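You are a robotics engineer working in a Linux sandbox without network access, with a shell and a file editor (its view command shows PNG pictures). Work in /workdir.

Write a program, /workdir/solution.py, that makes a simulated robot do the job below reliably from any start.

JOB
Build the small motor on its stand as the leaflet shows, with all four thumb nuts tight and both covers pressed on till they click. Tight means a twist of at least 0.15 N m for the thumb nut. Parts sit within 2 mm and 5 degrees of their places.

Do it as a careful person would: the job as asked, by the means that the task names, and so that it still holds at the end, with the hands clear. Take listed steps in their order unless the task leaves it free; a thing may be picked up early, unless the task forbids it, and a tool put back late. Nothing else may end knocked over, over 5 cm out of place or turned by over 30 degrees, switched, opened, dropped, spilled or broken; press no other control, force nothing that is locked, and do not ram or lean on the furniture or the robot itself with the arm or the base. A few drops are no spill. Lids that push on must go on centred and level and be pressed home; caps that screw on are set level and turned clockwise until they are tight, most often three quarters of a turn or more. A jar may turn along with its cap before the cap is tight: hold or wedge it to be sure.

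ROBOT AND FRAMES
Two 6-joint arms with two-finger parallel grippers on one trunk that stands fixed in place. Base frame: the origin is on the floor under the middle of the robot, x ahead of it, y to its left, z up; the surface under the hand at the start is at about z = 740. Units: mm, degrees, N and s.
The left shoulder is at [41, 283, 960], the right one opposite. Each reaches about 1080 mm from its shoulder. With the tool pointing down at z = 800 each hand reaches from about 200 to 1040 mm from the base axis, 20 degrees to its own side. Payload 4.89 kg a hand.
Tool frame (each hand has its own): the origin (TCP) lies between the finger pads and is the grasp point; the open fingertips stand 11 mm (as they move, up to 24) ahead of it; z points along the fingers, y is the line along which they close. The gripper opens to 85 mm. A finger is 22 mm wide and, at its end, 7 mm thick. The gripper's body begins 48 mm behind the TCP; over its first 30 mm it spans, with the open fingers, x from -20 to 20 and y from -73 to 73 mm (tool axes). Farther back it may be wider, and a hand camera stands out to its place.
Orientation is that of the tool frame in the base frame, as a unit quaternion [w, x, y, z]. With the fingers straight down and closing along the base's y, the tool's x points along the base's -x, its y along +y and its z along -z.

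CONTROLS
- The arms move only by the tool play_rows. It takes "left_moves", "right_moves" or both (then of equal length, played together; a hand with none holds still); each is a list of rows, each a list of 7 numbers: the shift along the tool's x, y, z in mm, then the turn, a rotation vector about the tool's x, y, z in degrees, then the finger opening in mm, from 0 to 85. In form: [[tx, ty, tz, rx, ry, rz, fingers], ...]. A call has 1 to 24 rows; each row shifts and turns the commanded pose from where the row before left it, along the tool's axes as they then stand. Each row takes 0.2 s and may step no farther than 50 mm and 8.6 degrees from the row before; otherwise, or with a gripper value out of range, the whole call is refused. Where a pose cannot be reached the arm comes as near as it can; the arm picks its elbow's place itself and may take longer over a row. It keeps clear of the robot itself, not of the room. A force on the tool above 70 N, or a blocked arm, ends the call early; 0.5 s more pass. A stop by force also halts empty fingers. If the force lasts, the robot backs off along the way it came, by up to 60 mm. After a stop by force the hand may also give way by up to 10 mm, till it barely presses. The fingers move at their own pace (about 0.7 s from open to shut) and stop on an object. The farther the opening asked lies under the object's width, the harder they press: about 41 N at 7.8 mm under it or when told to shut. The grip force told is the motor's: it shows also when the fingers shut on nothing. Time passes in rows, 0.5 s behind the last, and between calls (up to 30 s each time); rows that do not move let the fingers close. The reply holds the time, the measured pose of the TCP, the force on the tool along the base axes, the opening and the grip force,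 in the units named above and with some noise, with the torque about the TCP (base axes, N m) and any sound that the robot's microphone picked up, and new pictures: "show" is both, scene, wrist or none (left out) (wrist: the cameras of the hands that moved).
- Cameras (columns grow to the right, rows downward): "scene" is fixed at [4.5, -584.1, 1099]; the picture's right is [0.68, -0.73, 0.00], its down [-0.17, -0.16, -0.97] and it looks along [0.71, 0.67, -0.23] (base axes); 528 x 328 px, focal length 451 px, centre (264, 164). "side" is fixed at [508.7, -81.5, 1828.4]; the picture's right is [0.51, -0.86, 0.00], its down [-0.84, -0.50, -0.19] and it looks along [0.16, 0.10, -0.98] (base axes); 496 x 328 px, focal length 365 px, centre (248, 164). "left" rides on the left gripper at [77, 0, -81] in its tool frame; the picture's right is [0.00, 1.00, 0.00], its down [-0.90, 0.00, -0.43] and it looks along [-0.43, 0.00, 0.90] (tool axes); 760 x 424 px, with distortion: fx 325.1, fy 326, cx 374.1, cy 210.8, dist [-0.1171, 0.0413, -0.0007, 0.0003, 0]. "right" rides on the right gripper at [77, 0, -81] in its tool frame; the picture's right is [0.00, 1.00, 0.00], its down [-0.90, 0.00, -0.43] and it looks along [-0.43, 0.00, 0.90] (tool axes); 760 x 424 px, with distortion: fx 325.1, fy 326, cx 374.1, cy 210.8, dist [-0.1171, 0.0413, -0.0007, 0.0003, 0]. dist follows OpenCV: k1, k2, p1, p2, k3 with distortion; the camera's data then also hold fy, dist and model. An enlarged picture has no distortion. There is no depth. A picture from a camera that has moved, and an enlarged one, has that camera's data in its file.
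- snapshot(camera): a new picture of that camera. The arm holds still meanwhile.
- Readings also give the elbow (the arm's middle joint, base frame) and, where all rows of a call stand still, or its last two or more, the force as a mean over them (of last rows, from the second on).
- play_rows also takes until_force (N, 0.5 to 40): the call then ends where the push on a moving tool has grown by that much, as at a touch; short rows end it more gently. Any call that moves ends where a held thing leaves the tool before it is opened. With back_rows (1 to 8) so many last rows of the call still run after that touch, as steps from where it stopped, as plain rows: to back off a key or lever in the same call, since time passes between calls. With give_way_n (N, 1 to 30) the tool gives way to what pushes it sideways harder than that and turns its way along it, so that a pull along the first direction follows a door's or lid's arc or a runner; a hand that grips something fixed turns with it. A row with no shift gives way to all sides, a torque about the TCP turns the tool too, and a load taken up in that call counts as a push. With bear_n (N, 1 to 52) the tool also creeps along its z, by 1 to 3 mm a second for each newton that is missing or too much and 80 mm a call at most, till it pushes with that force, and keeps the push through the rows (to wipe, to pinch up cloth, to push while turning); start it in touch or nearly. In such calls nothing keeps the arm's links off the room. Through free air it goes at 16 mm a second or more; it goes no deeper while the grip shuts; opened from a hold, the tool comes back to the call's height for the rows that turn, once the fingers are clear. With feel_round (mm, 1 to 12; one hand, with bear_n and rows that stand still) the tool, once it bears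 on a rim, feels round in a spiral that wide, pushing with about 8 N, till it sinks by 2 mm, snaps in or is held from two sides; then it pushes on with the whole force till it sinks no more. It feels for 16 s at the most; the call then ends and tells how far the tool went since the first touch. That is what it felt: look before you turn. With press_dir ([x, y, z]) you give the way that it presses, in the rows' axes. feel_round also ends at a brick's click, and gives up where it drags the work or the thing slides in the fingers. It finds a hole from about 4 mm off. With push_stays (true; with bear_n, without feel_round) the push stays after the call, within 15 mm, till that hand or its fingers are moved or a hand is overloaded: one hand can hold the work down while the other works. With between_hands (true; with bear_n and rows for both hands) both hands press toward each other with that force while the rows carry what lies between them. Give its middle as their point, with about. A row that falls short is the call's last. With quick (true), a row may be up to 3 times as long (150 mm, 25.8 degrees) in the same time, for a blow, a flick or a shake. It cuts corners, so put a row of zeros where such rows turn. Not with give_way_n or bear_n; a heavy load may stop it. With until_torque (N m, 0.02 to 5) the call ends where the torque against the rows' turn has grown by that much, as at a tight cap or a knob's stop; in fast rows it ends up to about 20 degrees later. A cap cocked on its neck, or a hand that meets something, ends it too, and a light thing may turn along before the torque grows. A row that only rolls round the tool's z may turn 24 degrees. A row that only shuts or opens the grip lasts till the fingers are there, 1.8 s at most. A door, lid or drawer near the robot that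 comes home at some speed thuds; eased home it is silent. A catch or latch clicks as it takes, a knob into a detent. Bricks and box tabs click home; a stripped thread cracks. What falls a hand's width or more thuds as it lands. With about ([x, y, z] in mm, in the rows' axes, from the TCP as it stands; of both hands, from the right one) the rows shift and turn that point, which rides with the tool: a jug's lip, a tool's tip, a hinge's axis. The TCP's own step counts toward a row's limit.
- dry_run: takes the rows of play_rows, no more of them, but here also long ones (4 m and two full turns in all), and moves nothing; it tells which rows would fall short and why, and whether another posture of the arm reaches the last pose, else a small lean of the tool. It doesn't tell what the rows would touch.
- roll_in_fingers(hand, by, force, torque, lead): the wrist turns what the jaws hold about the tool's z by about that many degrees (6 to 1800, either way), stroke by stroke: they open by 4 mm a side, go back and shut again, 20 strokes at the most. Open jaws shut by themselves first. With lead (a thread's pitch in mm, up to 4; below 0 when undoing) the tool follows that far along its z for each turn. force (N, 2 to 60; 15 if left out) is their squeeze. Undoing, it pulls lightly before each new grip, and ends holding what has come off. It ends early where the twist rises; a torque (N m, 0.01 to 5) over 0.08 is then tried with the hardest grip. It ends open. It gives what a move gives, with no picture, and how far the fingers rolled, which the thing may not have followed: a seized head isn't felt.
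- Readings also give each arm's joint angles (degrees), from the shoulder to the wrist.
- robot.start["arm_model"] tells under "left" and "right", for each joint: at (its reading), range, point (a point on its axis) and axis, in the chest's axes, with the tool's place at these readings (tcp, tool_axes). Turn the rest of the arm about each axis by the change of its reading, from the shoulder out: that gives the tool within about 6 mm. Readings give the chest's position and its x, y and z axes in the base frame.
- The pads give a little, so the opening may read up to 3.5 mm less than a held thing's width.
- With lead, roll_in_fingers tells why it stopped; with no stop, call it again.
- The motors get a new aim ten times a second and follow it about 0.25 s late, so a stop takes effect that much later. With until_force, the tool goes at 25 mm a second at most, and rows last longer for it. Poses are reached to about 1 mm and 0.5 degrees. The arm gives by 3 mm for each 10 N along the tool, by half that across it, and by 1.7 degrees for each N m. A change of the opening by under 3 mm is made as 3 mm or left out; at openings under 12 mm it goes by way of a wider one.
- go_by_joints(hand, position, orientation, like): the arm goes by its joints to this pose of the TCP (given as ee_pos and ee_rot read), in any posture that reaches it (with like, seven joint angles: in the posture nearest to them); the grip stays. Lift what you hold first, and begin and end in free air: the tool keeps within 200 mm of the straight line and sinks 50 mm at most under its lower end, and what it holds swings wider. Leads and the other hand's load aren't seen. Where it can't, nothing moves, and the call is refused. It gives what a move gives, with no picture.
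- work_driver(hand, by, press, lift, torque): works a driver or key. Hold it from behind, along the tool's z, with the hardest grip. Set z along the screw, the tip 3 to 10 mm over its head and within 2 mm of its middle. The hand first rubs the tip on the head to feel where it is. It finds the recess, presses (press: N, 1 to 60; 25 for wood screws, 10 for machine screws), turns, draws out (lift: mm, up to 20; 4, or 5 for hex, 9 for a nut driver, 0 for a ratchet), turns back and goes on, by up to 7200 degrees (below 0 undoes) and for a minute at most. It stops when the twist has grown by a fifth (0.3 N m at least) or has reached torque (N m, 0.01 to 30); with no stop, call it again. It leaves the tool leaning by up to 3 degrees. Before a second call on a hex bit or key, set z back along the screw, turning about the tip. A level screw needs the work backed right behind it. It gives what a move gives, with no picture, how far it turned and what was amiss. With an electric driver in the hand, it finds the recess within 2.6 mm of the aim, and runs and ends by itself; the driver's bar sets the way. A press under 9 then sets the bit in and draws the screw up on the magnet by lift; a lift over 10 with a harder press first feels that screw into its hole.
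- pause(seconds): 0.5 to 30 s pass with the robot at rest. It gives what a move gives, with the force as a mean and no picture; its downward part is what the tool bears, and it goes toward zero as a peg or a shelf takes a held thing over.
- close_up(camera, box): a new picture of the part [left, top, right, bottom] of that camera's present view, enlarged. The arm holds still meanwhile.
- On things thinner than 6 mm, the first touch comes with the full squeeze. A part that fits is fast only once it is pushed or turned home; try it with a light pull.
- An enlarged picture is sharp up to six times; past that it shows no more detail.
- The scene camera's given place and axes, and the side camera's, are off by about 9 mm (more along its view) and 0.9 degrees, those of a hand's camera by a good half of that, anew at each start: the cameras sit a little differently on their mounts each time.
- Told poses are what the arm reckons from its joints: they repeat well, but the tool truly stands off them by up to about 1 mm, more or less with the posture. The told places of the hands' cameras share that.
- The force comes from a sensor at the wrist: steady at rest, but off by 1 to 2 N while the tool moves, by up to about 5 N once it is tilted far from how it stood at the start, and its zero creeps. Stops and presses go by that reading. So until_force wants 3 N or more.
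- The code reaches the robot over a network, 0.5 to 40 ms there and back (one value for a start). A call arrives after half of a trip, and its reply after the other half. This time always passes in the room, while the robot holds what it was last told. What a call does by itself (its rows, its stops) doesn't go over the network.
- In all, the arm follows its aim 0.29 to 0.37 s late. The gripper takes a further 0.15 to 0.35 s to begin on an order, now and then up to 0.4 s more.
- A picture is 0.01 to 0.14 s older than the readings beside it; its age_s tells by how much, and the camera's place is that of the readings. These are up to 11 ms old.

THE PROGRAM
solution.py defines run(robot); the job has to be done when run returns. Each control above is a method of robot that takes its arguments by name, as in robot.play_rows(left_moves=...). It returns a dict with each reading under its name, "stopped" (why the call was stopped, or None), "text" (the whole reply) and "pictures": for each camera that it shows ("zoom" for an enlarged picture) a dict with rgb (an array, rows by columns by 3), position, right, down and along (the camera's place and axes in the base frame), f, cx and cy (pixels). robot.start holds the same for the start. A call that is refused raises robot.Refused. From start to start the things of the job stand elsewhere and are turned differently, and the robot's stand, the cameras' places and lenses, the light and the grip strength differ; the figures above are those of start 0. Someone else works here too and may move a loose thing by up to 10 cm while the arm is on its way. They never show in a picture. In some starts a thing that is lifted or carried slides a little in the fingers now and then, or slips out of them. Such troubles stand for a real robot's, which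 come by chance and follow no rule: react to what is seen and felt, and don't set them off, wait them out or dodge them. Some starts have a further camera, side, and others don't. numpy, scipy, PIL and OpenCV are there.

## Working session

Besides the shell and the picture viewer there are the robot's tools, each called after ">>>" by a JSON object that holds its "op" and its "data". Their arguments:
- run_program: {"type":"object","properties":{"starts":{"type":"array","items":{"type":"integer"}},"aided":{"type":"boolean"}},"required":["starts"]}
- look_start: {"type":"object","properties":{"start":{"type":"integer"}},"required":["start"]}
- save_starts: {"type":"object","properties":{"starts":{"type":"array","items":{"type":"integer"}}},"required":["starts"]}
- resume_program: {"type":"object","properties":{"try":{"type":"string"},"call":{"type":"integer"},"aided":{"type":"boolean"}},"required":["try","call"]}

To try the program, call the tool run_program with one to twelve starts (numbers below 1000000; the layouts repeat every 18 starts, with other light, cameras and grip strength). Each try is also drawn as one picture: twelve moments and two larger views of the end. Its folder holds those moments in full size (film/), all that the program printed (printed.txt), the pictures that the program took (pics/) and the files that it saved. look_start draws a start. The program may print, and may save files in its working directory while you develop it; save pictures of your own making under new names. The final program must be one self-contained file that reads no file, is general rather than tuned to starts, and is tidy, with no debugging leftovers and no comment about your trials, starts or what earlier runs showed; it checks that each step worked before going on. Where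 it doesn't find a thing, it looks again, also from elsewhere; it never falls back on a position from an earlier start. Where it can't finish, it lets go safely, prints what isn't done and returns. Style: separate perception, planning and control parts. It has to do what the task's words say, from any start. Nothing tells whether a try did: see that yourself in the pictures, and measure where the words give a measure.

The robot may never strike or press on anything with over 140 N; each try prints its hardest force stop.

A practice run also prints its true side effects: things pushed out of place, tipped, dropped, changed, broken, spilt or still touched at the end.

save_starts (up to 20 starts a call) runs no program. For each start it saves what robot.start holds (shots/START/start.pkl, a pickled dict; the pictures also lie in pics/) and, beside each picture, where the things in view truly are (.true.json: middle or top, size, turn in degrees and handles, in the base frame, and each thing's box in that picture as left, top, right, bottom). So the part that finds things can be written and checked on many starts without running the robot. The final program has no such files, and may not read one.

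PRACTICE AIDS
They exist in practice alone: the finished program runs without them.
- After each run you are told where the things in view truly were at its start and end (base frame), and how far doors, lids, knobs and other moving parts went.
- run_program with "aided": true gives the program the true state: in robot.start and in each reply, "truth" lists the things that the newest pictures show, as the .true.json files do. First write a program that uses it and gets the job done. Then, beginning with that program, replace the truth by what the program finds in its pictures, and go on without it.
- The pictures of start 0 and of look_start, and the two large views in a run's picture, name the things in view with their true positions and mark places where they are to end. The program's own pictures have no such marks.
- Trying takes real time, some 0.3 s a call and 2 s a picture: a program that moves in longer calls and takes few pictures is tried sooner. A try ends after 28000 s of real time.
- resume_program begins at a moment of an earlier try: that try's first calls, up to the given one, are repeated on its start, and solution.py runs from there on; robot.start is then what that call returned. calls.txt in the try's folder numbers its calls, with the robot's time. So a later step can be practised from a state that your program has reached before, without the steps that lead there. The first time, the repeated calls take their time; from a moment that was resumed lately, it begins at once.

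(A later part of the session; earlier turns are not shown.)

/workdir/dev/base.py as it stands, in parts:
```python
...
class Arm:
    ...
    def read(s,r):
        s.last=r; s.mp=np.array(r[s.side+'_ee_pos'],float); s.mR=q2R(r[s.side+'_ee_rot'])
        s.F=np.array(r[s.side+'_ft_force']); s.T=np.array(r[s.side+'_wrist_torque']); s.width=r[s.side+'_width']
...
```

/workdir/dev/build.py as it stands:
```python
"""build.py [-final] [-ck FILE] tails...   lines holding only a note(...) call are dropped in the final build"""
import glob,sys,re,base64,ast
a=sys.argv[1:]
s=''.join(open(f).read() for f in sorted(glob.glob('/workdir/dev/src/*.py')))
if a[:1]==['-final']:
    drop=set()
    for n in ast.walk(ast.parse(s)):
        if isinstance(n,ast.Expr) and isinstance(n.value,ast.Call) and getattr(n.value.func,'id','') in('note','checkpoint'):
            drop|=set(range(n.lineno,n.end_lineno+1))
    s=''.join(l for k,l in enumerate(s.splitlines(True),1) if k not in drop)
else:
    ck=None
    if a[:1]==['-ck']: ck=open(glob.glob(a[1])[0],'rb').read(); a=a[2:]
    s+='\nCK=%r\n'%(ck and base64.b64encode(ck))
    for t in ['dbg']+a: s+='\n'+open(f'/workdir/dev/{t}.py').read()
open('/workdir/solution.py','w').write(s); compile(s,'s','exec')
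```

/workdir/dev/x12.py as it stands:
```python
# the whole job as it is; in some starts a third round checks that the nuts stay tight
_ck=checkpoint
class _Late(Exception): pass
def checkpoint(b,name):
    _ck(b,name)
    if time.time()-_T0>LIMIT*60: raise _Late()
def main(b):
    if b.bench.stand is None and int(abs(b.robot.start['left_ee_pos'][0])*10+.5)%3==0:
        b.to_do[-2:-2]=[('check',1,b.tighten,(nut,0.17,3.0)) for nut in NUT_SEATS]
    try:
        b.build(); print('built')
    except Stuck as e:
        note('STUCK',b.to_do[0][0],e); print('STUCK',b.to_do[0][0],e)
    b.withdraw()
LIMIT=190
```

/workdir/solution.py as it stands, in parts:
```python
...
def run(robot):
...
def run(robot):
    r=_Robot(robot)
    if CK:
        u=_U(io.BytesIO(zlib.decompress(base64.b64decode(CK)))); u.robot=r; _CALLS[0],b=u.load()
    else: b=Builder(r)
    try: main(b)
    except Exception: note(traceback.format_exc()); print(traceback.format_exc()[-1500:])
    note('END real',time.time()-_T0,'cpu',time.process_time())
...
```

>>> {"op": "run_program", "data": {"starts": [18,19,20,21,22,23,24,25,26,27,28,29]}}

```text
start 18: the program ran to its end; ended at 0 s after 0 calls; force stops 0; side effects: none; picture: runs/028_start18/film.png
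truly, at the start (base frame, mm): ball bearing middle [567.0, -41.0, 745.0], turned 26.0 degrees; finned stator middle [737.0, 394.0, 772.0], turned -17.0 degrees; motor rotor middle [570.0, 223.0, 806.0], turned -127.0 degrees; ball bearing middle [582.0, 116.0, 745.0], turned -163.0 degrees; rear end shield middle [839.0, -100.0, 751.0], turned -90.0 degrees; spacer sleeve middle [808.0, -314.0, 746.0], turned 121.0 degrees; spacer sleeve middle [862.0, 114.0, 746.0], turned -128.0 degrees; spacer sleeve middle [885.0, 56.0, 746.0], turned 59.0 degrees; spacer sleeve middle [532.0, 57.0, 746.0], turned 161.0 degrees; encoder wheel middle [682.0, -260.0, 747.0], turned -139.0 degrees; run capacitor middle [727.0, 309.0, 753.0], turned -89.0 degrees; terminal block middle [700.0, 269.0, 752.0], turned -19.0 degrees; thumb nut middle [644.0, -133.0, 745.0], turned 153.0 degrees; thumb nut middle [644.0, -86.0, 745.0], turned 78.0 degrees; thumb nut middle [630.0, -176.0, 745.0], turned -109.0 degrees; thumb nut middle [731.0, -155.0, 745.0], turned -176.0 degrees
truly, at the end (base frame, mm): ball bearing middle [567.0, -41.0, 745.0], turned 26.0 degrees; finned stator middle [737.0, 394.0, 772.0], turned -17.0 degrees; motor rotor middle [570.0, 223.0, 806.0], turned -127.0 degrees; ball bearing middle [582.0, 116.0, 745.0], turned -163.0 degrees; rear end shield middle [839.0, -100.0, 751.0], turned -90.0 degrees; spacer sleeve middle [808.0, -314.0, 746.0], turned 121.0 degrees; spacer sleeve middle [862.0, 114.0, 746.0], turned -128.0 degrees; spacer sleeve middle [885.0, 56.0, 746.0], turned 59.0 degrees; spacer sleeve middle [532.0, 57.0, 746.0], turned 161.0 degrees; encoder wheel middle [682.0, -260.0, 747.0], turned -139.0 degrees; run capacitor middle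 [727.0, 309.0, 753.0], turned -89.0 degrees; terminal block middle [700.0, 269.0, 752.0], turned -19.0 degrees; thumb nut middle [644.0, -133.0, 745.0], turned 153.0 degrees; thumb nut middle [644.0, -86.0, 745.0], turned 78.0 degrees; thumb nut middle [630.0, -176.0, 745.0], turned -109.0 degrees; thumb nut middle [731.0, -155.0, 745.0], turned -176.0 degrees
Traceback (most recent call last):
  File "solution.py", line 2550, in run
    try: main(b)
         ~~~~^^^
  File "solution.py", line 2562, in main
    if b.bench.stand is None and int(abs(b.robot.start['left_ee_pos'][0])*10+.5)%3==0:
                                         ^^^^^^^
AttributeError: 'Builder' object has no attribute 'robot'

start 19: the program ran to its end; ended at 0 s after 0 calls; force stops 0; side effects: none; picture: runs/028_start19/film.png
truly, at the start (base frame, mm): ball bearing middle [731.0, -44.0, 745.0], turned -51.0 degrees; finned stator middle [901.0, 454.0, 772.0], turned -106.0 degrees; motor rotor middle [772.0, 476.0, 806.0], turned -133.0 degrees; ball bearing middle [725.0, 296.0, 745.0], turned 51.0 degrees; rear end shield middle [809.0, -190.0, 751.0], turned -88.0 degrees; spacer sleeve middle [886.0, -39.0, 746.0], turned 146.0 degrees; spacer sleeve middle [557.0, -211.0, 746.0], turned 170.0 degrees; spacer sleeve middle [630.0, -205.0, 746.0], turned 152.0 degrees; spacer sleeve middle [606.0, -103.0, 746.0], turned 160.0 degrees; encoder wheel middle [636.0, -260.0, 747.0], turned 109.0 degrees; run capacitor middle [612.0, 3.0, 753.0], turned 74.0 degrees; terminal block middle [586.0, 113.0, 752.0], turned -165.0 degrees; thumb nut middle [891.0, 225.0, 745.0], turned 84.0 degrees; thumb nut middle [788.0, -85.0, 745.0], turned -164.0 degrees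; thumb nut middle [730.0, 220.0, 745.0], turned -50.0 degrees; thumb nut middle [668.0, -57.0, 745.0], turned -84.0 degrees
truly, at the end (base frame, mm): ball bearing middle [731.0, -44.0, 745.0], turned -51.0 degrees; finned stator middle [901.0, 454.0, 772.0], turned -106.0 degrees; motor rotor middle [772.0, 476.0, 806.0], turned -133.0 degrees; ball bearing middle [725.0, 296.0, 745.0], turned 51.0 degrees; rear end shield middle [809.0, -190.0, 751.0], turned -88.0 degrees; spacer sleeve middle [886.0, -39.0, 746.0], turned 146.0 degrees; spacer sleeve middle [557.0, -211.0, 746.0], turned 170.0 degrees; spacer sleeve middle [630.0, -205.0, 746.0], turned 152.0 degrees; spacer sleeve middle [606.0, -103.0, 746.0], turned 160.0 degrees; encoder wheel middle [636.0, -260.0, 747.0], turned 109.0 degrees; run capacitor middle [612.0, 3.0, 753.0], turned 74.0 degrees; terminal block middle [586.0, 113.0, 752.0], turned -165.0 degrees; thumb nut middle [891.0, 225.0, 745.0], turned 84.0 degrees; thumb nut middle [788.0, -85.0, 745.0], turned -164.0 degrees; thumb nut middle [730.0, 220.0, 745.0], turned -50.0 degrees; thumb nut middle [668.0, -57.0, 745.0], turned -84.0 degrees
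Traceback (most recent call last):
  File "solution.py", line 2550, in run
    try: main(b)
         ~~~~^^^
  File "solution.py", line 2562, in main
    if b.bench.stand is None and int(abs(b.robot.start['left_ee_pos'][0])*10+.5)%3==0:
                                         ^^^^^^^
AttributeError: 'Builder' object has no attribute 'robot'

start 20: the program ran to its end; ended at 0 s after 0 calls; force stops 0; side effects: none; picture: runs/028_start20/film.png
truly, at the start (base frame, mm): ball bearing middle [819.0, 266.0, 745.0], turned -38.0 degrees; finned stator middle [838.0, 522.0, 772.0], turned -169.0 degrees; motor rotor middle [603.0, 514.0, 806.0], turned 69.0 degrees; ball bearing middle [546.0, 109.0, 745.0], turned 123.0 degrees; rear end shield middle [616.0, -150.0, 751.0], turned -117.0 degrees; spacer sleeve middle [646.0, 266.0, 746.0], turned 138.0 degrees; spacer sleeve middle [624.0, -354.0, 746.0], turned 73.0 degrees; spacer sleeve middle [728.0, -276.0, 746.0], turned -150.0 degrees; spacer sleeve middle [924.0, -53.0, 746.0], turned 132.0 degrees; encoder wheel middle [572.0, 36.0, 747.0], turned 94.0 degrees; run capacitor middle [878.0, 391.0, 753.0], turned 130.0 degrees; terminal block middle [686.0, 314.0, 752.0], turned 20.0 degrees; thumb nut middle [866.0, 125.0, 745.0], turned -173.0 degrees; thumb nut middle [752.0, -39.0, 745.0], turned -84.0 degrees; thumb nut middle [793.0, 33.0, 745.0], turned 53.0 degrees; thumb nut middle [662.0, 33.0, 745.0], turned -105.0 degrees
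truly, at the end (base frame, mm): ball bearing middle [819.0, 266.0, 745.0], turned -38.0 degrees; finned stator middle [838.0, 522.0, 772.0], turned -169.0 degrees; motor rotor middle [603.0, 514.0, 806.0], turned 69.0 degrees; ball bearing middle [546.0, 109.0, 745.0], turned 123.0 degrees; rear end shield middle [616.0, -150.0, 751.0], turned -117.0 degrees; spacer sleeve middle [646.0, 266.0, 746.0], turned 138.0 degrees; spacer sleeve middle [624.0, -354.0, 746.0], turned 73.0 degrees; spacer sleeve middle [728.0, -276.0, 746.0], turned -150.0 degrees; spacer sleeve middle [924.0, -53.0, 746.0], turned 132.0 degrees; encoder wheel middle [572.0, 36.0, 747.0], turned 94.0 degrees; run capacitor middle [878.0, 391.0, 753.0], turned 130.0 degrees; terminal block middle [686.0, 314.0, 752.0], turned 20.0 degrees; thumb nut middle [866.0, 125.0, 745.0], turned -173.0 degrees; thumb nut middle [752.0, -39.0, 745.0], turned -84.0 degrees; thumb nut middle [793.0, 33.0, 745.0], turned 53.0 degrees; thumb nut middle [662.0, 33.0, 745.0], turned -105.0 degrees
Traceback (most recent call last):
  File "solution.py", line 2550, in run
    try: main(b)
         ~~~~^^^
  File "solution.py", line 2562, in main
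    if b.bench.stand is None and int(abs(b.robot.start['left_ee_pos'][0])*10+.5)%3==0:
                                         ^^^^^^^
AttributeError: 'Builder' object has no attribute 'robot'

start 21: the program ran to its end; ended at 0 s after 0 calls; force stops 0; side effects: none; picture: runs/028_start21/film.png
truly, at the start (base frame, mm): ball bearing middle [851.0, 176.0, 745.0], turned -174.0 degrees; finned stator middle [713.0, 445.0, 772.0], turned -70.0 degrees; motor rotor middle [630.0, 157.0, 806.0], turned -119.0 degrees; ball bearing middle [567.0, 67.0, 745.0], turned 165.0 degrees; rear end shield middle [810.0, -204.0, 751.0], turned -23.0 degrees; spacer sleeve middle [732.0, -117.0, 746.0], turned 101.0 degrees; spacer sleeve middle [598.0, -40.0, 746.0], turned -38.0 degrees; spacer sleeve middle [681.0, 157.0, 746.0], turned -95.0 degrees; spacer sleeve middle [577.0, -221.0, 746.0], turned 154.0 degrees; encoder wheel middle [777.0, -79.0, 747.0], turned 147.0 degrees; run capacitor middle [582.0, -96.0, 753.0], turned -137.0 degrees; terminal block middle [595.0, 383.0, 752.0], turned 130.0 degrees; thumb nut middle [716.0, 199.0, 745.0], turned -74.0 degrees; thumb nut middle [736.0, -380.0, 745.0], turned 125.0 degrees; thumb nut middle [692.0, -117.0, 745.0], turned -50.0 degrees; thumb nut middle [735.0, -296.0, 745.0], turned -61.0 degrees
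truly, at the end (base frame, mm): ball bearing middle [851.0, 176.0, 745.0], turned -174.0 degrees; finned stator middle [713.0, 445.0, 772.0], turned -70.0 degrees; motor rotor middle [630.0, 157.0, 806.0], turned -119.0 degrees; ball bearing middle [567.0, 67.0, 745.0], turned 165.0 degrees; rear end shield middle [810.0, -204.0, 751.0], turned -23.0 degrees; spacer sleeve middle [732.0, -117.0, 746.0], turned 101.0 degrees; spacer sleeve middle [598.0, -40.0, 746.0], turned -38.0 degrees; spacer sleeve middle [681.0, 157.0, 746.0], turned -95.0 degrees; spacer sleeve middle [577.0, -221.0, 746.0], turned 154.0 degrees; encoder wheel middle [777.0, -79.0, 747.0], turned 147.0 degrees; run capacitor middle [582.0, -96.0, 753.0], turned -137.0 degrees; terminal block middle [595.0, 383.0, 752.0], turned 130.0 degrees; thumb nut middle [716.0, 199.0, 745.0], turned -74.0 degrees; thumb nut middle [736.0, -380.0, 745.0], turned 125.0 degrees; thumb nut middle [692.0, -117.0, 745.0], turned -50.0 degrees; thumb nut middle [735.0, -296.0, 745.0], turned -61.0 degrees
Traceback (most recent call last):
  File "solution.py", line 2550, in run
    try: main(b)
         ~~~~^^^
  File "solution.py", line 2562, in main
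    if b.bench.stand is None and int(abs(b.robot.start['left_ee_pos'][0])*10+.5)%3==0:
                                         ^^^^^^^
AttributeError: 'Builder' object has no attribute 'robot'

start 22: the program ran to its end; ended at 0 s after 0 calls; force stops 0; side effects: none; picture: runs/028_start22/film.png
truly, at the start (base frame, mm): ball bearing middle [968.0, 35.0, 745.0], turned 96.0 degrees; finned stator middle [885.0, 382.0, 772.0], turned 32.0 degrees; motor rotor middle [764.0, 395.0, 806.0], turned 180.0 degrees; ball bearing middle [967.0, 250.0, 745.0], turned 27.0 degrees; rear end shield middle [912.0, -148.0, 751.0], turned 22.0 degrees; spacer sleeve middle [736.0, -385.0, 746.0], turned -54.0 degrees; spacer sleeve middle [630.0, -294.0, 746.0], turned -35.0 degrees; spacer sleeve middle [816.0, -375.0, 746.0], turned -122.0 degrees; spacer sleeve middle [665.0, -151.0, 746.0], turned -9.0 degrees; encoder wheel middle [917.0, -345.0, 747.0], turned -151.0 degrees; run capacitor middle [785.0, 194.0, 753.0], turned 138.0 degrees; terminal block middle [652.0, 115.0, 752.0], turned -108.0 degrees; thumb nut middle [683.0, 21.0, 745.0], turned 2.0 degrees; thumb nut middle [809.0, -230.0, 745.0], turned -13.0 degrees; thumb nut middle [885.0, -238.0, 745.0], turned -9.0 degrees; thumb nut middle [711.0, -108.0, 745.0], turned 72.0 degrees
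truly, at the end (base frame, mm): ball bearing middle [968.0, 35.0, 745.0], turned 96.0 degrees; finned stator middle [885.0, 382.0, 772.0], turned 32.0 degrees; motor rotor middle [764.0, 395.0, 806.0], turned 180.0 degrees; ball bearing middle [967.0, 250.0, 745.0], turned 27.0 degrees; rear end shield middle [912.0, -148.0, 751.0], turned 22.0 degrees; spacer sleeve middle [736.0, -385.0, 746.0], turned -54.0 degrees; spacer sleeve middle [630.0, -294.0, 746.0], turned -35.0 degrees; spacer sleeve middle [816.0, -375.0, 746.0], turned -122.0 degrees; spacer sleeve middle [665.0, -151.0, 746.0], turned -9.0 degrees; encoder wheel middle [917.0, -345.0, 747.0], turned -151.0 degrees; run capacitor middle [785.0, 194.0, 753.0], turned 138.0 degrees; terminal block middle [652.0, 115.0, 752.0], turned -108.0 degrees; thumb nut middle [683.0, 21.0, 745.0], turned 2.0 degrees; thumb nut middle [809.0, -230.0, 745.0], turned -13.0 degrees; thumb nut middle [885.0, -238.0, 745.0], turned -9.0 degrees; thumb nut middle [711.0, -108.0, 745.0], turned 72.0 degrees
Traceback (most recent call last):
  File "solution.py", line 2550, in run
    try: main(b)
         ~~~~^^^
  File "solution.py", line 2562, in main
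    if b.bench.stand is None and int(abs(b.robot.start['left_ee_pos'][0])*10+.5)%3==0:
                                         ^^^^^^^
AttributeError: 'Builder' object has no attribute 'robot'

start 23: the program ran to its end; ended at 0 s after 0 calls; force stops 0; side effects: none; picture: runs/028_start23/film.png
truly, at the start (base frame, mm): ball bearing middle [779.0, 327.0, 745.0], turned 71.0 degrees; finned stator middle [853.0, 475.0, 772.0], turned -99.0 degrees; motor rotor middle [688.0, 282.0, 806.0], turned 162.0 degrees; ball bearing middle [626.0, 221.0, 745.0], turned -20.0 degrees; rear end shield middle [883.0, -153.0, 751.0], turned 84.0 degrees; spacer sleeve middle [936.0, 32.0, 746.0], turned -161.0 degrees; spacer sleeve middle [833.0, 188.0, 746.0], turned -52.0 degrees; spacer sleeve middle [691.0, -198.0, 746.0], turned -78.0 degrees; encoder wheel middle [619.0, -293.0, 747.0], turned 15.0 degrees; run capacitor middle [744.0, 269.0, 753.0], turned -108.0 degrees; terminal block middle [629.0, 51.0, 752.0], turned -160.0 degrees; thumb nut middle [647.0, -86.0, 745.0], turned -25.0 degrees; thumb nut middle [720.0, -274.0, 745.0], turned 158.0 degrees; thumb nut middle [720.0, -112.0, 745.0], turned 44.0 degrees; thumb nut middle [703.0, -45.0, 745.0], turned 108.0 degrees; encoder cover middle [617.0, -14.0, 758.0], turned -17.0 degrees
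truly, at the end (base frame, mm): ball bearing middle [779.0, 327.0, 745.0], turned 71.0 degrees; finned stator middle [853.0, 475.0, 772.0], turned -99.0 degrees; motor rotor middle [688.0, 282.0, 806.0], turned 162.0 degrees; ball bearing middle [626.0, 221.0, 745.0], turned -20.0 degrees; rear end shield middle [883.0, -153.0, 751.0], turned 84.0 degrees; spacer sleeve middle [936.0, 32.0, 746.0], turned -161.0 degrees; spacer sleeve middle [833.0, 188.0, 746.0], turned -52.0 degrees; spacer sleeve middle [691.0, -198.0, 746.0], turned -78.0 degrees; encoder wheel middle [619.0, -293.0, 747.0], turned 15.0 degrees; run capacitor middle [744.0, 269.0, 753.0], turned -108.0 degrees; terminal block middle [629.0, 51.0, 752.0], turned -160.0 degrees; thumb nut middle [647.0, -86.0, 745.0], turned -25.0 degrees; thumb nut middle [720.0, -274.0, 745.0], turned 158.0 degrees; thumb nut middle [720.0, -112.0, 745.0], turned 44.0 degrees; thumb nut middle [703.0, -45.0, 745.0], turned 108.0 degrees; encoder cover middle [617.0, -14.0, 758.0], turned -17.0 degrees
Traceback (most recent call last):
  File "solution.py", line 2550, in run
    try: main(b)
         ~~~~^^^
  File "solution.py", line 2562, in main
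    if b.bench.stand is None and int(abs(b.robot.start['left_ee_pos'][0])*10+.5)%3==0:
                                         ^^^^^^^
AttributeError: 'Builder' object has no attribute 'robot'

start 24: the program ran to its end; ended at 0 s after 0 calls; force stops 0; side effects: none; picture: runs/028_start24/film.png
truly, at the start (base frame, mm): ball bearing middle [656.0, 302.0, 745.0], turned 132.0 degrees; finned stator middle [734.0, 471.0, 772.0], turned -85.0 degrees; motor rotor middle [988.0, 275.0, 806.0], turned -119.0 degrees; ball bearing middle [853.0, 440.0, 745.0], turned 44.0 degrees; rear end shield middle [997.0, 12.0, 751.0], turned 53.0 degrees; spacer sleeve middle [843.0, -20.0, 746.0], turned -117.0 degrees; spacer sleeve middle [847.0, 85.0, 746.0], turned 3.0 degrees; spacer sleeve middle [641.0, 90.0, 746.0], turned -87.0 degrees; spacer sleeve middle [979.0, 199.0, 746.0], turned -170.0 degrees; encoder wheel middle [736.0, 70.0, 747.0], turned -38.0 degrees; run capacitor middle [834.0, 359.0, 753.0], turned 87.0 degrees; terminal block middle [660.0, 175.0, 752.0], turned 59.0 degrees; thumb nut middle [729.0, -192.0, 745.0], turned -20.0 degrees; thumb nut middle [824.0, 33.0, 745.0], turned 155.0 degrees; thumb nut middle [644.0, -119.0, 745.0], turned 30.0 degrees; thumb nut middle [760.0, 17.0, 745.0], turned 176.0 degrees
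truly, at the end (base frame, mm): ball bearing middle [656.0, 302.0, 745.0], turned 132.0 degrees; finned stator middle [734.0, 471.0, 772.0], turned -85.0 degrees; motor rotor middle [988.0, 275.0, 806.0], turned -119.0 degrees; ball bearing middle [853.0, 440.0, 745.0], turned 44.0 degrees; rear end shield middle [997.0, 12.0, 751.0], turned 53.0 degrees; spacer sleeve middle [843.0, -20.0, 746.0], turned -117.0 degrees; spacer sleeve middle [847.0, 85.0, 746.0], turned 3.0 degrees; spacer sleeve middle [641.0, 90.0, 746.0], turned -87.0 degrees; spacer sleeve middle [979.0, 199.0, 746.0], turned -170.0 degrees; encoder wheel middle [736.0, 70.0, 747.0], turned -38.0 degrees; run capacitor middle [834.0, 359.0, 753.0], turned 87.0 degrees; terminal block middle [660.0, 175.0, 752.0], turned 59.0 degrees; thumb nut middle [729.0, -192.0, 745.0], turned -20.0 degrees; thumb nut middle [824.0, 33.0, 745.0], turned 155.0 degrees; thumb nut middle [644.0, -119.0, 745.0], turned 30.0 degrees; thumb nut middle [760.0, 17.0, 745.0], turned 176.0 degrees
Traceback (most recent call last):
  File "solution.py", line 2550, in run
    try: main(b)
         ~~~~^^^
  File "solution.py", line 2562, in main
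    if b.bench.stand is None and int(abs(b.robot.start['left_ee_pos'][0])*10+.5)%3==0:
                                         ^^^^^^^
AttributeError: 'Builder' object has no attribute 'robot'

start 25: the program ran to its end; ended at 0 s after 0 calls; force stops 0; side effects: none; picture: runs/028_start25/film.png
truly, at the start (base frame, mm): ball bearing middle [650.0, 569.0, 745.0], turned 162.0 degrees; finned stator middle [798.0, 486.0, 772.0], turned 84.0 degrees; motor rotor middle [752.0, 287.0, 806.0], turned 169.0 degrees; ball bearing middle [652.0, -46.0, 745.0], turned 84.0 degrees; rear end shield middle [777.0, -49.0, 751.0], turned -143.0 degrees; spacer sleeve middle [575.0, -208.0, 746.0], turned -83.0 degrees; spacer sleeve middle [626.0, -242.0, 746.0], turned 2.0 degrees; spacer sleeve middle [937.0, -82.0, 746.0], turned -80.0 degrees; spacer sleeve middle [832.0, 46.0, 746.0], turned -84.0 degrees; encoder wheel middle [559.0, 77.0, 747.0], turned -28.0 degrees; run capacitor middle [580.0, 327.0, 753.0], turned -151.0 degrees; terminal block middle [637.0, 342.0, 752.0], turned 89.0 degrees; thumb nut middle [685.0, -91.0, 745.0], turned -78.0 degrees; thumb nut middle [580.0, -38.0, 745.0], turned 31.0 degrees; thumb nut middle [576.0, 138.0, 745.0], turned -151.0 degrees; thumb nut middle [831.0, -177.0, 745.0], turned 67.0 degrees
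truly, at the end (base frame, mm): ball bearing middle [650.0, 569.0, 745.0], turned 162.0 degrees; finned stator middle [798.0, 486.0, 772.0], turned 84.0 degrees; motor rotor middle [752.0, 287.0, 806.0], turned 169.0 degrees; ball bearing middle [652.0, -46.0, 745.0], turned 84.0 degrees; rear end shield middle [777.0, -49.0, 751.0], turned -143.0 degrees; spacer sleeve middle [575.0, -208.0, 746.0], turned -83.0 degrees; spacer sleeve middle [626.0, -242.0, 746.0], turned 2.0 degrees; spacer sleeve middle [937.0, -82.0, 746.0], turned -80.0 degrees; spacer sleeve middle [832.0, 46.0, 746.0], turned -84.0 degrees; encoder wheel middle [559.0, 77.0, 747.0], turned -28.0 degrees; run capacitor middle [580.0, 327.0, 753.0], turned -151.0 degrees; terminal block middle [637.0, 342.0, 752.0], turned 89.0 degrees; thumb nut middle [685.0, -91.0, 745.0], turned -78.0 degrees; thumb nut middle [580.0, -38.0, 745.0], turned 31.0 degrees; thumb nut middle [576.0, 138.0, 745.0], turned -151.0 degrees; thumb nut middle [831.0, -177.0, 745.0], turned 67.0 degrees
Traceback (most recent call last):
  File "solution.py", line 2550, in run
    try: main(b)
         ~~~~^^^
  File "solution.py", line 2562, in main
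    if b.bench.stand is None and int(abs(b.robot.start['left_ee_pos'][0])*10+.5)%3==0:
                                         ^^^^^^^
AttributeError: 'Builder' object has no attribute 'robot'

start 26: the program ran to its end; ended at 0 s after 0 calls; force stops 0; side effects: none; picture: runs/028_start26/film.png
truly, at the start (base frame, mm): ball bearing middle [976.0, 85.0, 745.0], turned -103.0 degrees; finned stator middle [687.0, 132.0, 772.0], turned -163.0 degrees; motor rotor middle [969.0, 181.0, 806.0], turned 140.0 degrees; ball bearing middle [809.0, -27.0, 745.0], turned 147.0 degrees; rear end shield middle [905.0, -91.0, 751.0], turned -95.0 degrees; spacer sleeve middle [976.0, -111.0, 746.0], turned -152.0 degrees; spacer sleeve middle [858.0, 233.0, 746.0], turned -180.0 degrees; spacer sleeve middle [739.0, -15.0, 746.0], turned 48.0 degrees; spacer sleeve middle [679.0, 42.0, 746.0], turned -171.0 degrees; encoder wheel middle [784.0, -216.0, 747.0], turned -95.0 degrees; run capacitor middle [813.0, 249.0, 753.0], turned -175.0 degrees; terminal block middle [733.0, 349.0, 752.0], turned 176.0 degrees; thumb nut middle [861.0, -173.0, 745.0], turned 94.0 degrees; thumb nut middle [778.0, -117.0, 745.0], turned 135.0 degrees; thumb nut middle [994.0, 32.0, 745.0], turned -132.0 degrees; thumb nut middle [819.0, -334.0, 745.0], turned -83.0 degrees
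truly, at the end (base frame, mm): ball bearing middle [976.0, 85.0, 745.0], turned -103.0 degrees; finned stator middle [687.0, 132.0, 772.0], turned -163.0 degrees; motor rotor middle [969.0, 181.0, 806.0], turned 140.0 degrees; ball bearing middle [809.0, -27.0, 745.0], turned 147.0 degrees; rear end shield middle [905.0, -91.0, 751.0], turned -95.0 degrees; spacer sleeve middle [976.0, -111.0, 746.0], turned -152.0 degrees; spacer sleeve middle [858.0, 233.0, 746.0], turned -180.0 degrees; spacer sleeve middle [739.0, -15.0, 746.0], turned 48.0 degrees; spacer sleeve middle [679.0, 42.0, 746.0], turned -171.0 degrees; encoder wheel middle [784.0, -216.0, 747.0], turned -95.0 degrees; run capacitor middle [813.0, 249.0, 753.0], turned -175.0 degrees; terminal block middle [733.0, 349.0, 752.0], turned 176.0 degrees; thumb nut middle [861.0, -173.0, 745.0], turned 94.0 degrees; thumb nut middle [778.0, -117.0, 745.0], turned 135.0 degrees; thumb nut middle [994.0, 32.0, 745.0], turned -132.0 degrees; thumb nut middle [819.0, -334.0, 745.0], turned -83.0 degrees
Traceback (most recent call last):
  File "solution.py", line 2550, in run
    try: main(b)
         ~~~~^^^
  File "solution.py", line 2562, in main
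    if b.bench.stand is None and int(abs(b.robot.start['left_ee_pos'][0])*10+.5)%3==0:
                                         ^^^^^^^
AttributeError: 'Builder' object has no attribute 'robot'

start 27: the program ran to its end; ended at 0 s after 0 calls; force stops 0; side effects: none; picture: runs/028_start27/film.png
truly, at the start (base frame, mm): ball bearing middle [732.0, 369.0, 745.0], turned -41.0 degrees; finned stator middle [945.0, 408.0, 772.0], turned -23.0 degrees; motor rotor middle [795.0, 359.0, 806.0], turned 165.0 degrees; ball bearing middle [905.0, 215.0, 745.0], turned -58.0 degrees; rear end shield middle [957.0, -241.0, 751.0], turned 105.0 degrees; spacer sleeve middle [981.0, 80.0, 746.0], turned 97.0 degrees; spacer sleeve middle [695.0, -182.0, 746.0], turned -178.0 degrees; spacer sleeve middle [665.0, -10.0, 746.0], turned 45.0 degrees; spacer sleeve middle [617.0, 112.0, 746.0], turned 131.0 degrees; encoder wheel middle [717.0, -50.0, 747.0], turned -61.0 degrees; run capacitor middle [780.0, 436.0, 753.0], turned -178.0 degrees; terminal block middle [754.0, 269.0, 752.0], turned 131.0 degrees; thumb nut middle [676.0, 255.0, 745.0], turned 160.0 degrees; thumb nut middle [769.0, -142.0, 745.0], turned -129.0 degrees; thumb nut middle [947.0, 8.0, 745.0], turned 153.0 degrees; thumb nut middle [792.0, -191.0, 745.0], turned 133.0 degrees
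truly, at the end (base frame, mm): ball bearing middle [732.0, 369.0, 745.0], turned -41.0 degrees; finned stator middle [945.0, 408.0, 772.0], turned -23.0 degrees; motor rotor middle [795.0, 359.0, 806.0], turned 165.0 degrees; ball bearing middle [905.0, 215.0, 745.0], turned -58.0 degrees; rear end shield middle [957.0, -241.0, 751.0], turned 105.0 degrees; spacer sleeve middle [981.0, 80.0, 746.0], turned 97.0 degrees; spacer sleeve middle [695.0, -182.0, 746.0], turned -178.0 degrees; spacer sleeve middle [665.0, -10.0, 746.0], turned 45.0 degrees; spacer sleeve middle [617.0, 112.0, 746.0], turned 131.0 degrees; encoder wheel middle [717.0, -50.0, 747.0], turned -61.0 degrees; run capacitor middle [780.0, 436.0, 753.0], turned -178.0 degrees; terminal block middle [754.0, 269.0, 752.0], turned 131.0 degrees; thumb nut middle [676.0, 255.0, 745.0], turned 160.0 degrees; thumb nut middle [769.0, -142.0, 745.0], turned -129.0 degrees; thumb nut middle [947.0, 8.0, 745.0], turned 153.0 degrees; thumb nut middle [792.0, -191.0, 745.0], turned 133.0 degrees
Traceback (most recent call last):
  File "solution.py", line 2550, in run
    try: main(b)
         ~~~~^^^
  File "solution.py", line 2562, in main
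    if b.bench.stand is None and int(abs(b.robot.start['left_ee_pos'][0])*10+.5)%3==0:
                                         ^^^^^^^
AttributeError: 'Builder' object has no attribute 'robot'

start 28: the program ran to its end; ended at 0 s after 0 calls; force stops 0; side effects: none; picture: runs/028_start28/film.png
truly, at the start (base frame, mm): ball bearing middle [762.0, 310.0, 745.0], turned -147.0 degrees; finned stator middle [785.0, 464.0, 772.0], turned 0.0 degrees; motor rotor middle [668.0, 211.0, 806.0], turned -114.0 degrees; ball bearing middle [538.0, 87.0, 745.0], turned 91.0 degrees; rear end shield middle [870.0, -288.0, 751.0], turned -106.0 degrees; spacer sleeve middle [599.0, 178.0, 746.0], turned 72.0 degrees; spacer sleeve middle [525.0, -341.0, 746.0], turned -48.0 degrees; spacer sleeve middle [559.0, -139.0, 746.0], turned -82.0 degrees; spacer sleeve middle [643.0, -151.0, 746.0], turned -43.0 degrees; encoder wheel middle [727.0, -128.0, 747.0], turned -109.0 degrees; run capacitor middle [647.0, 354.0, 753.0], turned -33.0 degrees; terminal block middle [495.0, 132.0, 752.0], turned 43.0 degrees; thumb nut middle [580.0, -94.0, 745.0], turned 51.0 degrees; thumb nut middle [819.0, 131.0, 745.0], turned -119.0 degrees; thumb nut middle [655.0, -240.0, 745.0], turned 28.0 degrees; thumb nut middle [648.0, -101.0, 745.0], turned -140.0 degrees
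truly, at the end (base frame, mm): ball bearing middle [762.0, 310.0, 745.0], turned -147.0 degrees; finned stator middle [785.0, 464.0, 772.0], turned 0.0 degrees; motor rotor middle [668.0, 211.0, 806.0], turned -114.0 degrees; ball bearing middle [538.0, 87.0, 745.0], turned 91.0 degrees; rear end shield middle [870.0, -288.0, 751.0], turned -106.0 degrees; spacer sleeve middle [599.0, 178.0, 746.0], turned 72.0 degrees; spacer sleeve middle [525.0, -341.0, 746.0], turned -48.0 degrees; spacer sleeve middle [559.0, -139.0, 746.0], turned -82.0 degrees; spacer sleeve middle [643.0, -151.0, 746.0], turned -43.0 degrees; encoder wheel middle [727.0, -128.0, 747.0], turned -109.0 degrees; run capacitor middle [647.0, 354.0, 753.0], turned -33.0 degrees; terminal block middle [495.0, 132.0, 752.0], turned 43.0 degrees; thumb nut middle [580.0, -94.0, 745.0], turned 51.0 degrees; thumb nut middle [819.0, 131.0, 745.0], turned -119.0 degrees; thumb nut middle [655.0, -240.0, 745.0], turned 28.0 degrees; thumb nut middle [648.0, -101.0, 745.0], turned -140.0 degrees
Traceback (most recent call last):
  File "solution.py", line 2550, in run
    try: main(b)
         ~~~~^^^
  File "solution.py", line 2562, in main
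    if b.bench.stand is None and int(abs(b.robot.start['left_ee_pos'][0])*10+.5)%3==0:
                                         ^^^^^^^
AttributeError: 'Builder' object has no attribute 'robot'

start 29: the program ran to its end; ended at 0 s after 0 calls; force stops 0; side effects: none; picture: runs/028_start29/film.png
truly, at the start (base frame, mm): ball bearing middle [886.0, 183.0, 745.0], turned -34.0 degrees; finned stator middle [817.0, 428.0, 772.0], turned 158.0 degrees; motor rotor middle [714.0, 210.0, 806.0], turned 81.0 degrees; ball bearing middle [590.0, 11.0, 745.0], turned -131.0 degrees; rear end shield middle [837.0, -203.0, 751.0], turned -122.0 degrees; spacer sleeve middle [668.0, -216.0, 746.0], turned 79.0 degrees; spacer sleeve middle [585.0, -152.0, 746.0], turned 7.0 degrees; spacer sleeve middle [714.0, -250.0, 746.0], turned 128.0 degrees; encoder wheel middle [845.0, 38.0, 747.0], turned -178.0 degrees; run capacitor middle [604.0, -81.0, 753.0], turned 78.0 degrees; terminal block middle [565.0, 475.0, 752.0], turned 80.0 degrees; thumb nut middle [883.0, 103.0, 745.0], turned 137.0 degrees; thumb nut middle [692.0, -90.0, 745.0], turned 137.0 degrees; thumb nut middle [653.0, -329.0, 745.0], turned 2.0 degrees; thumb nut middle [697.0, -316.0, 745.0], turned 138.0 degrees; encoder cover middle [607.0, -258.0, 758.0], turned -41.0 degrees
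truly, at the end (base frame, mm): ball bearing middle [886.0, 183.0, 745.0], turned -34.0 degrees; finned stator middle [817.0, 428.0, 772.0], turned 158.0 degrees; motor rotor middle [714.0, 210.0, 806.0], turned 81.0 degrees; ball bearing middle [590.0, 11.0, 745.0], turned -131.0 degrees; rear end shield middle [837.0, -203.0, 751.0], turned -122.0 degrees; spacer sleeve middle [668.0, -216.0, 746.0], turned 79.0 degrees; spacer sleeve middle [585.0, -152.0, 746.0], turned 7.0 degrees; spacer sleeve middle [714.0, -250.0, 746.0], turned 128.0 degrees; encoder wheel middle [845.0, 38.0, 747.0], turned -178.0 degrees; run capacitor middle [604.0, -81.0, 753.0], turned 78.0 degrees; terminal block middle [565.0, 475.0, 752.0], turned 80.0 degrees; thumb nut middle [883.0, 103.0, 745.0], turned 137.0 degrees; thumb nut middle [692.0, -90.0, 745.0], turned 137.0 degrees; thumb nut middle [653.0, -329.0, 745.0], turned 2.0 degrees; thumb nut middle [697.0, -316.0, 745.0], turned 138.0 degrees; encoder cover middle [607.0, -258.0, 758.0], turned -41.0 degrees
Traceback (most recent call last):
  File "solution.py", line 2550, in run
    try: main(b)
         ~~~~^^^
  File "solution.py", line 2562, in main
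    if b.bench.stand is None and int(abs(b.robot.start['left_ee_pos'][0])*10+.5)%3==0:
                                         ^^^^^^^
AttributeError: 'Builder' object has no attribute 'robot'
```

```bash
cd /workdir; sed -i "s/b.robot.start/b.arms['left'].robot.start/" dev/x12.py; python dev/build.py x12
cat > dev/smoke.py <<'E'
"""runs solution.py against a robot that stops at its first call"""
import pickle,os,tempfile,sys
class First(BaseException): pass
class R:
    start=pickle.load(open('/workdir/shots/0/start.pkl','rb'))
    class Refused(Exception): pass
    def __getattr__(s,n):
        def f(**k): raise First(n)
        return f
g={'__name__':'solution'}; src=open('/workdir/solution.py').read(); os.chdir(tempfile.mkdtemp())
import types; m=types.ModuleType('solution'); sys.modules['solution']=m
exec(compile(src,'solution.py','exec'),m.__dict__)
try: m.run(R()); print('NO CALL MADE')
except First as e: print('first call ok:',e)
E
python dev/smoke.py; python -m pyflakes solution.py 2>&1 | head; rm -rf runs/028*
```

```text
first call ok: play_rows
python3.13: No module named pyflakes
```

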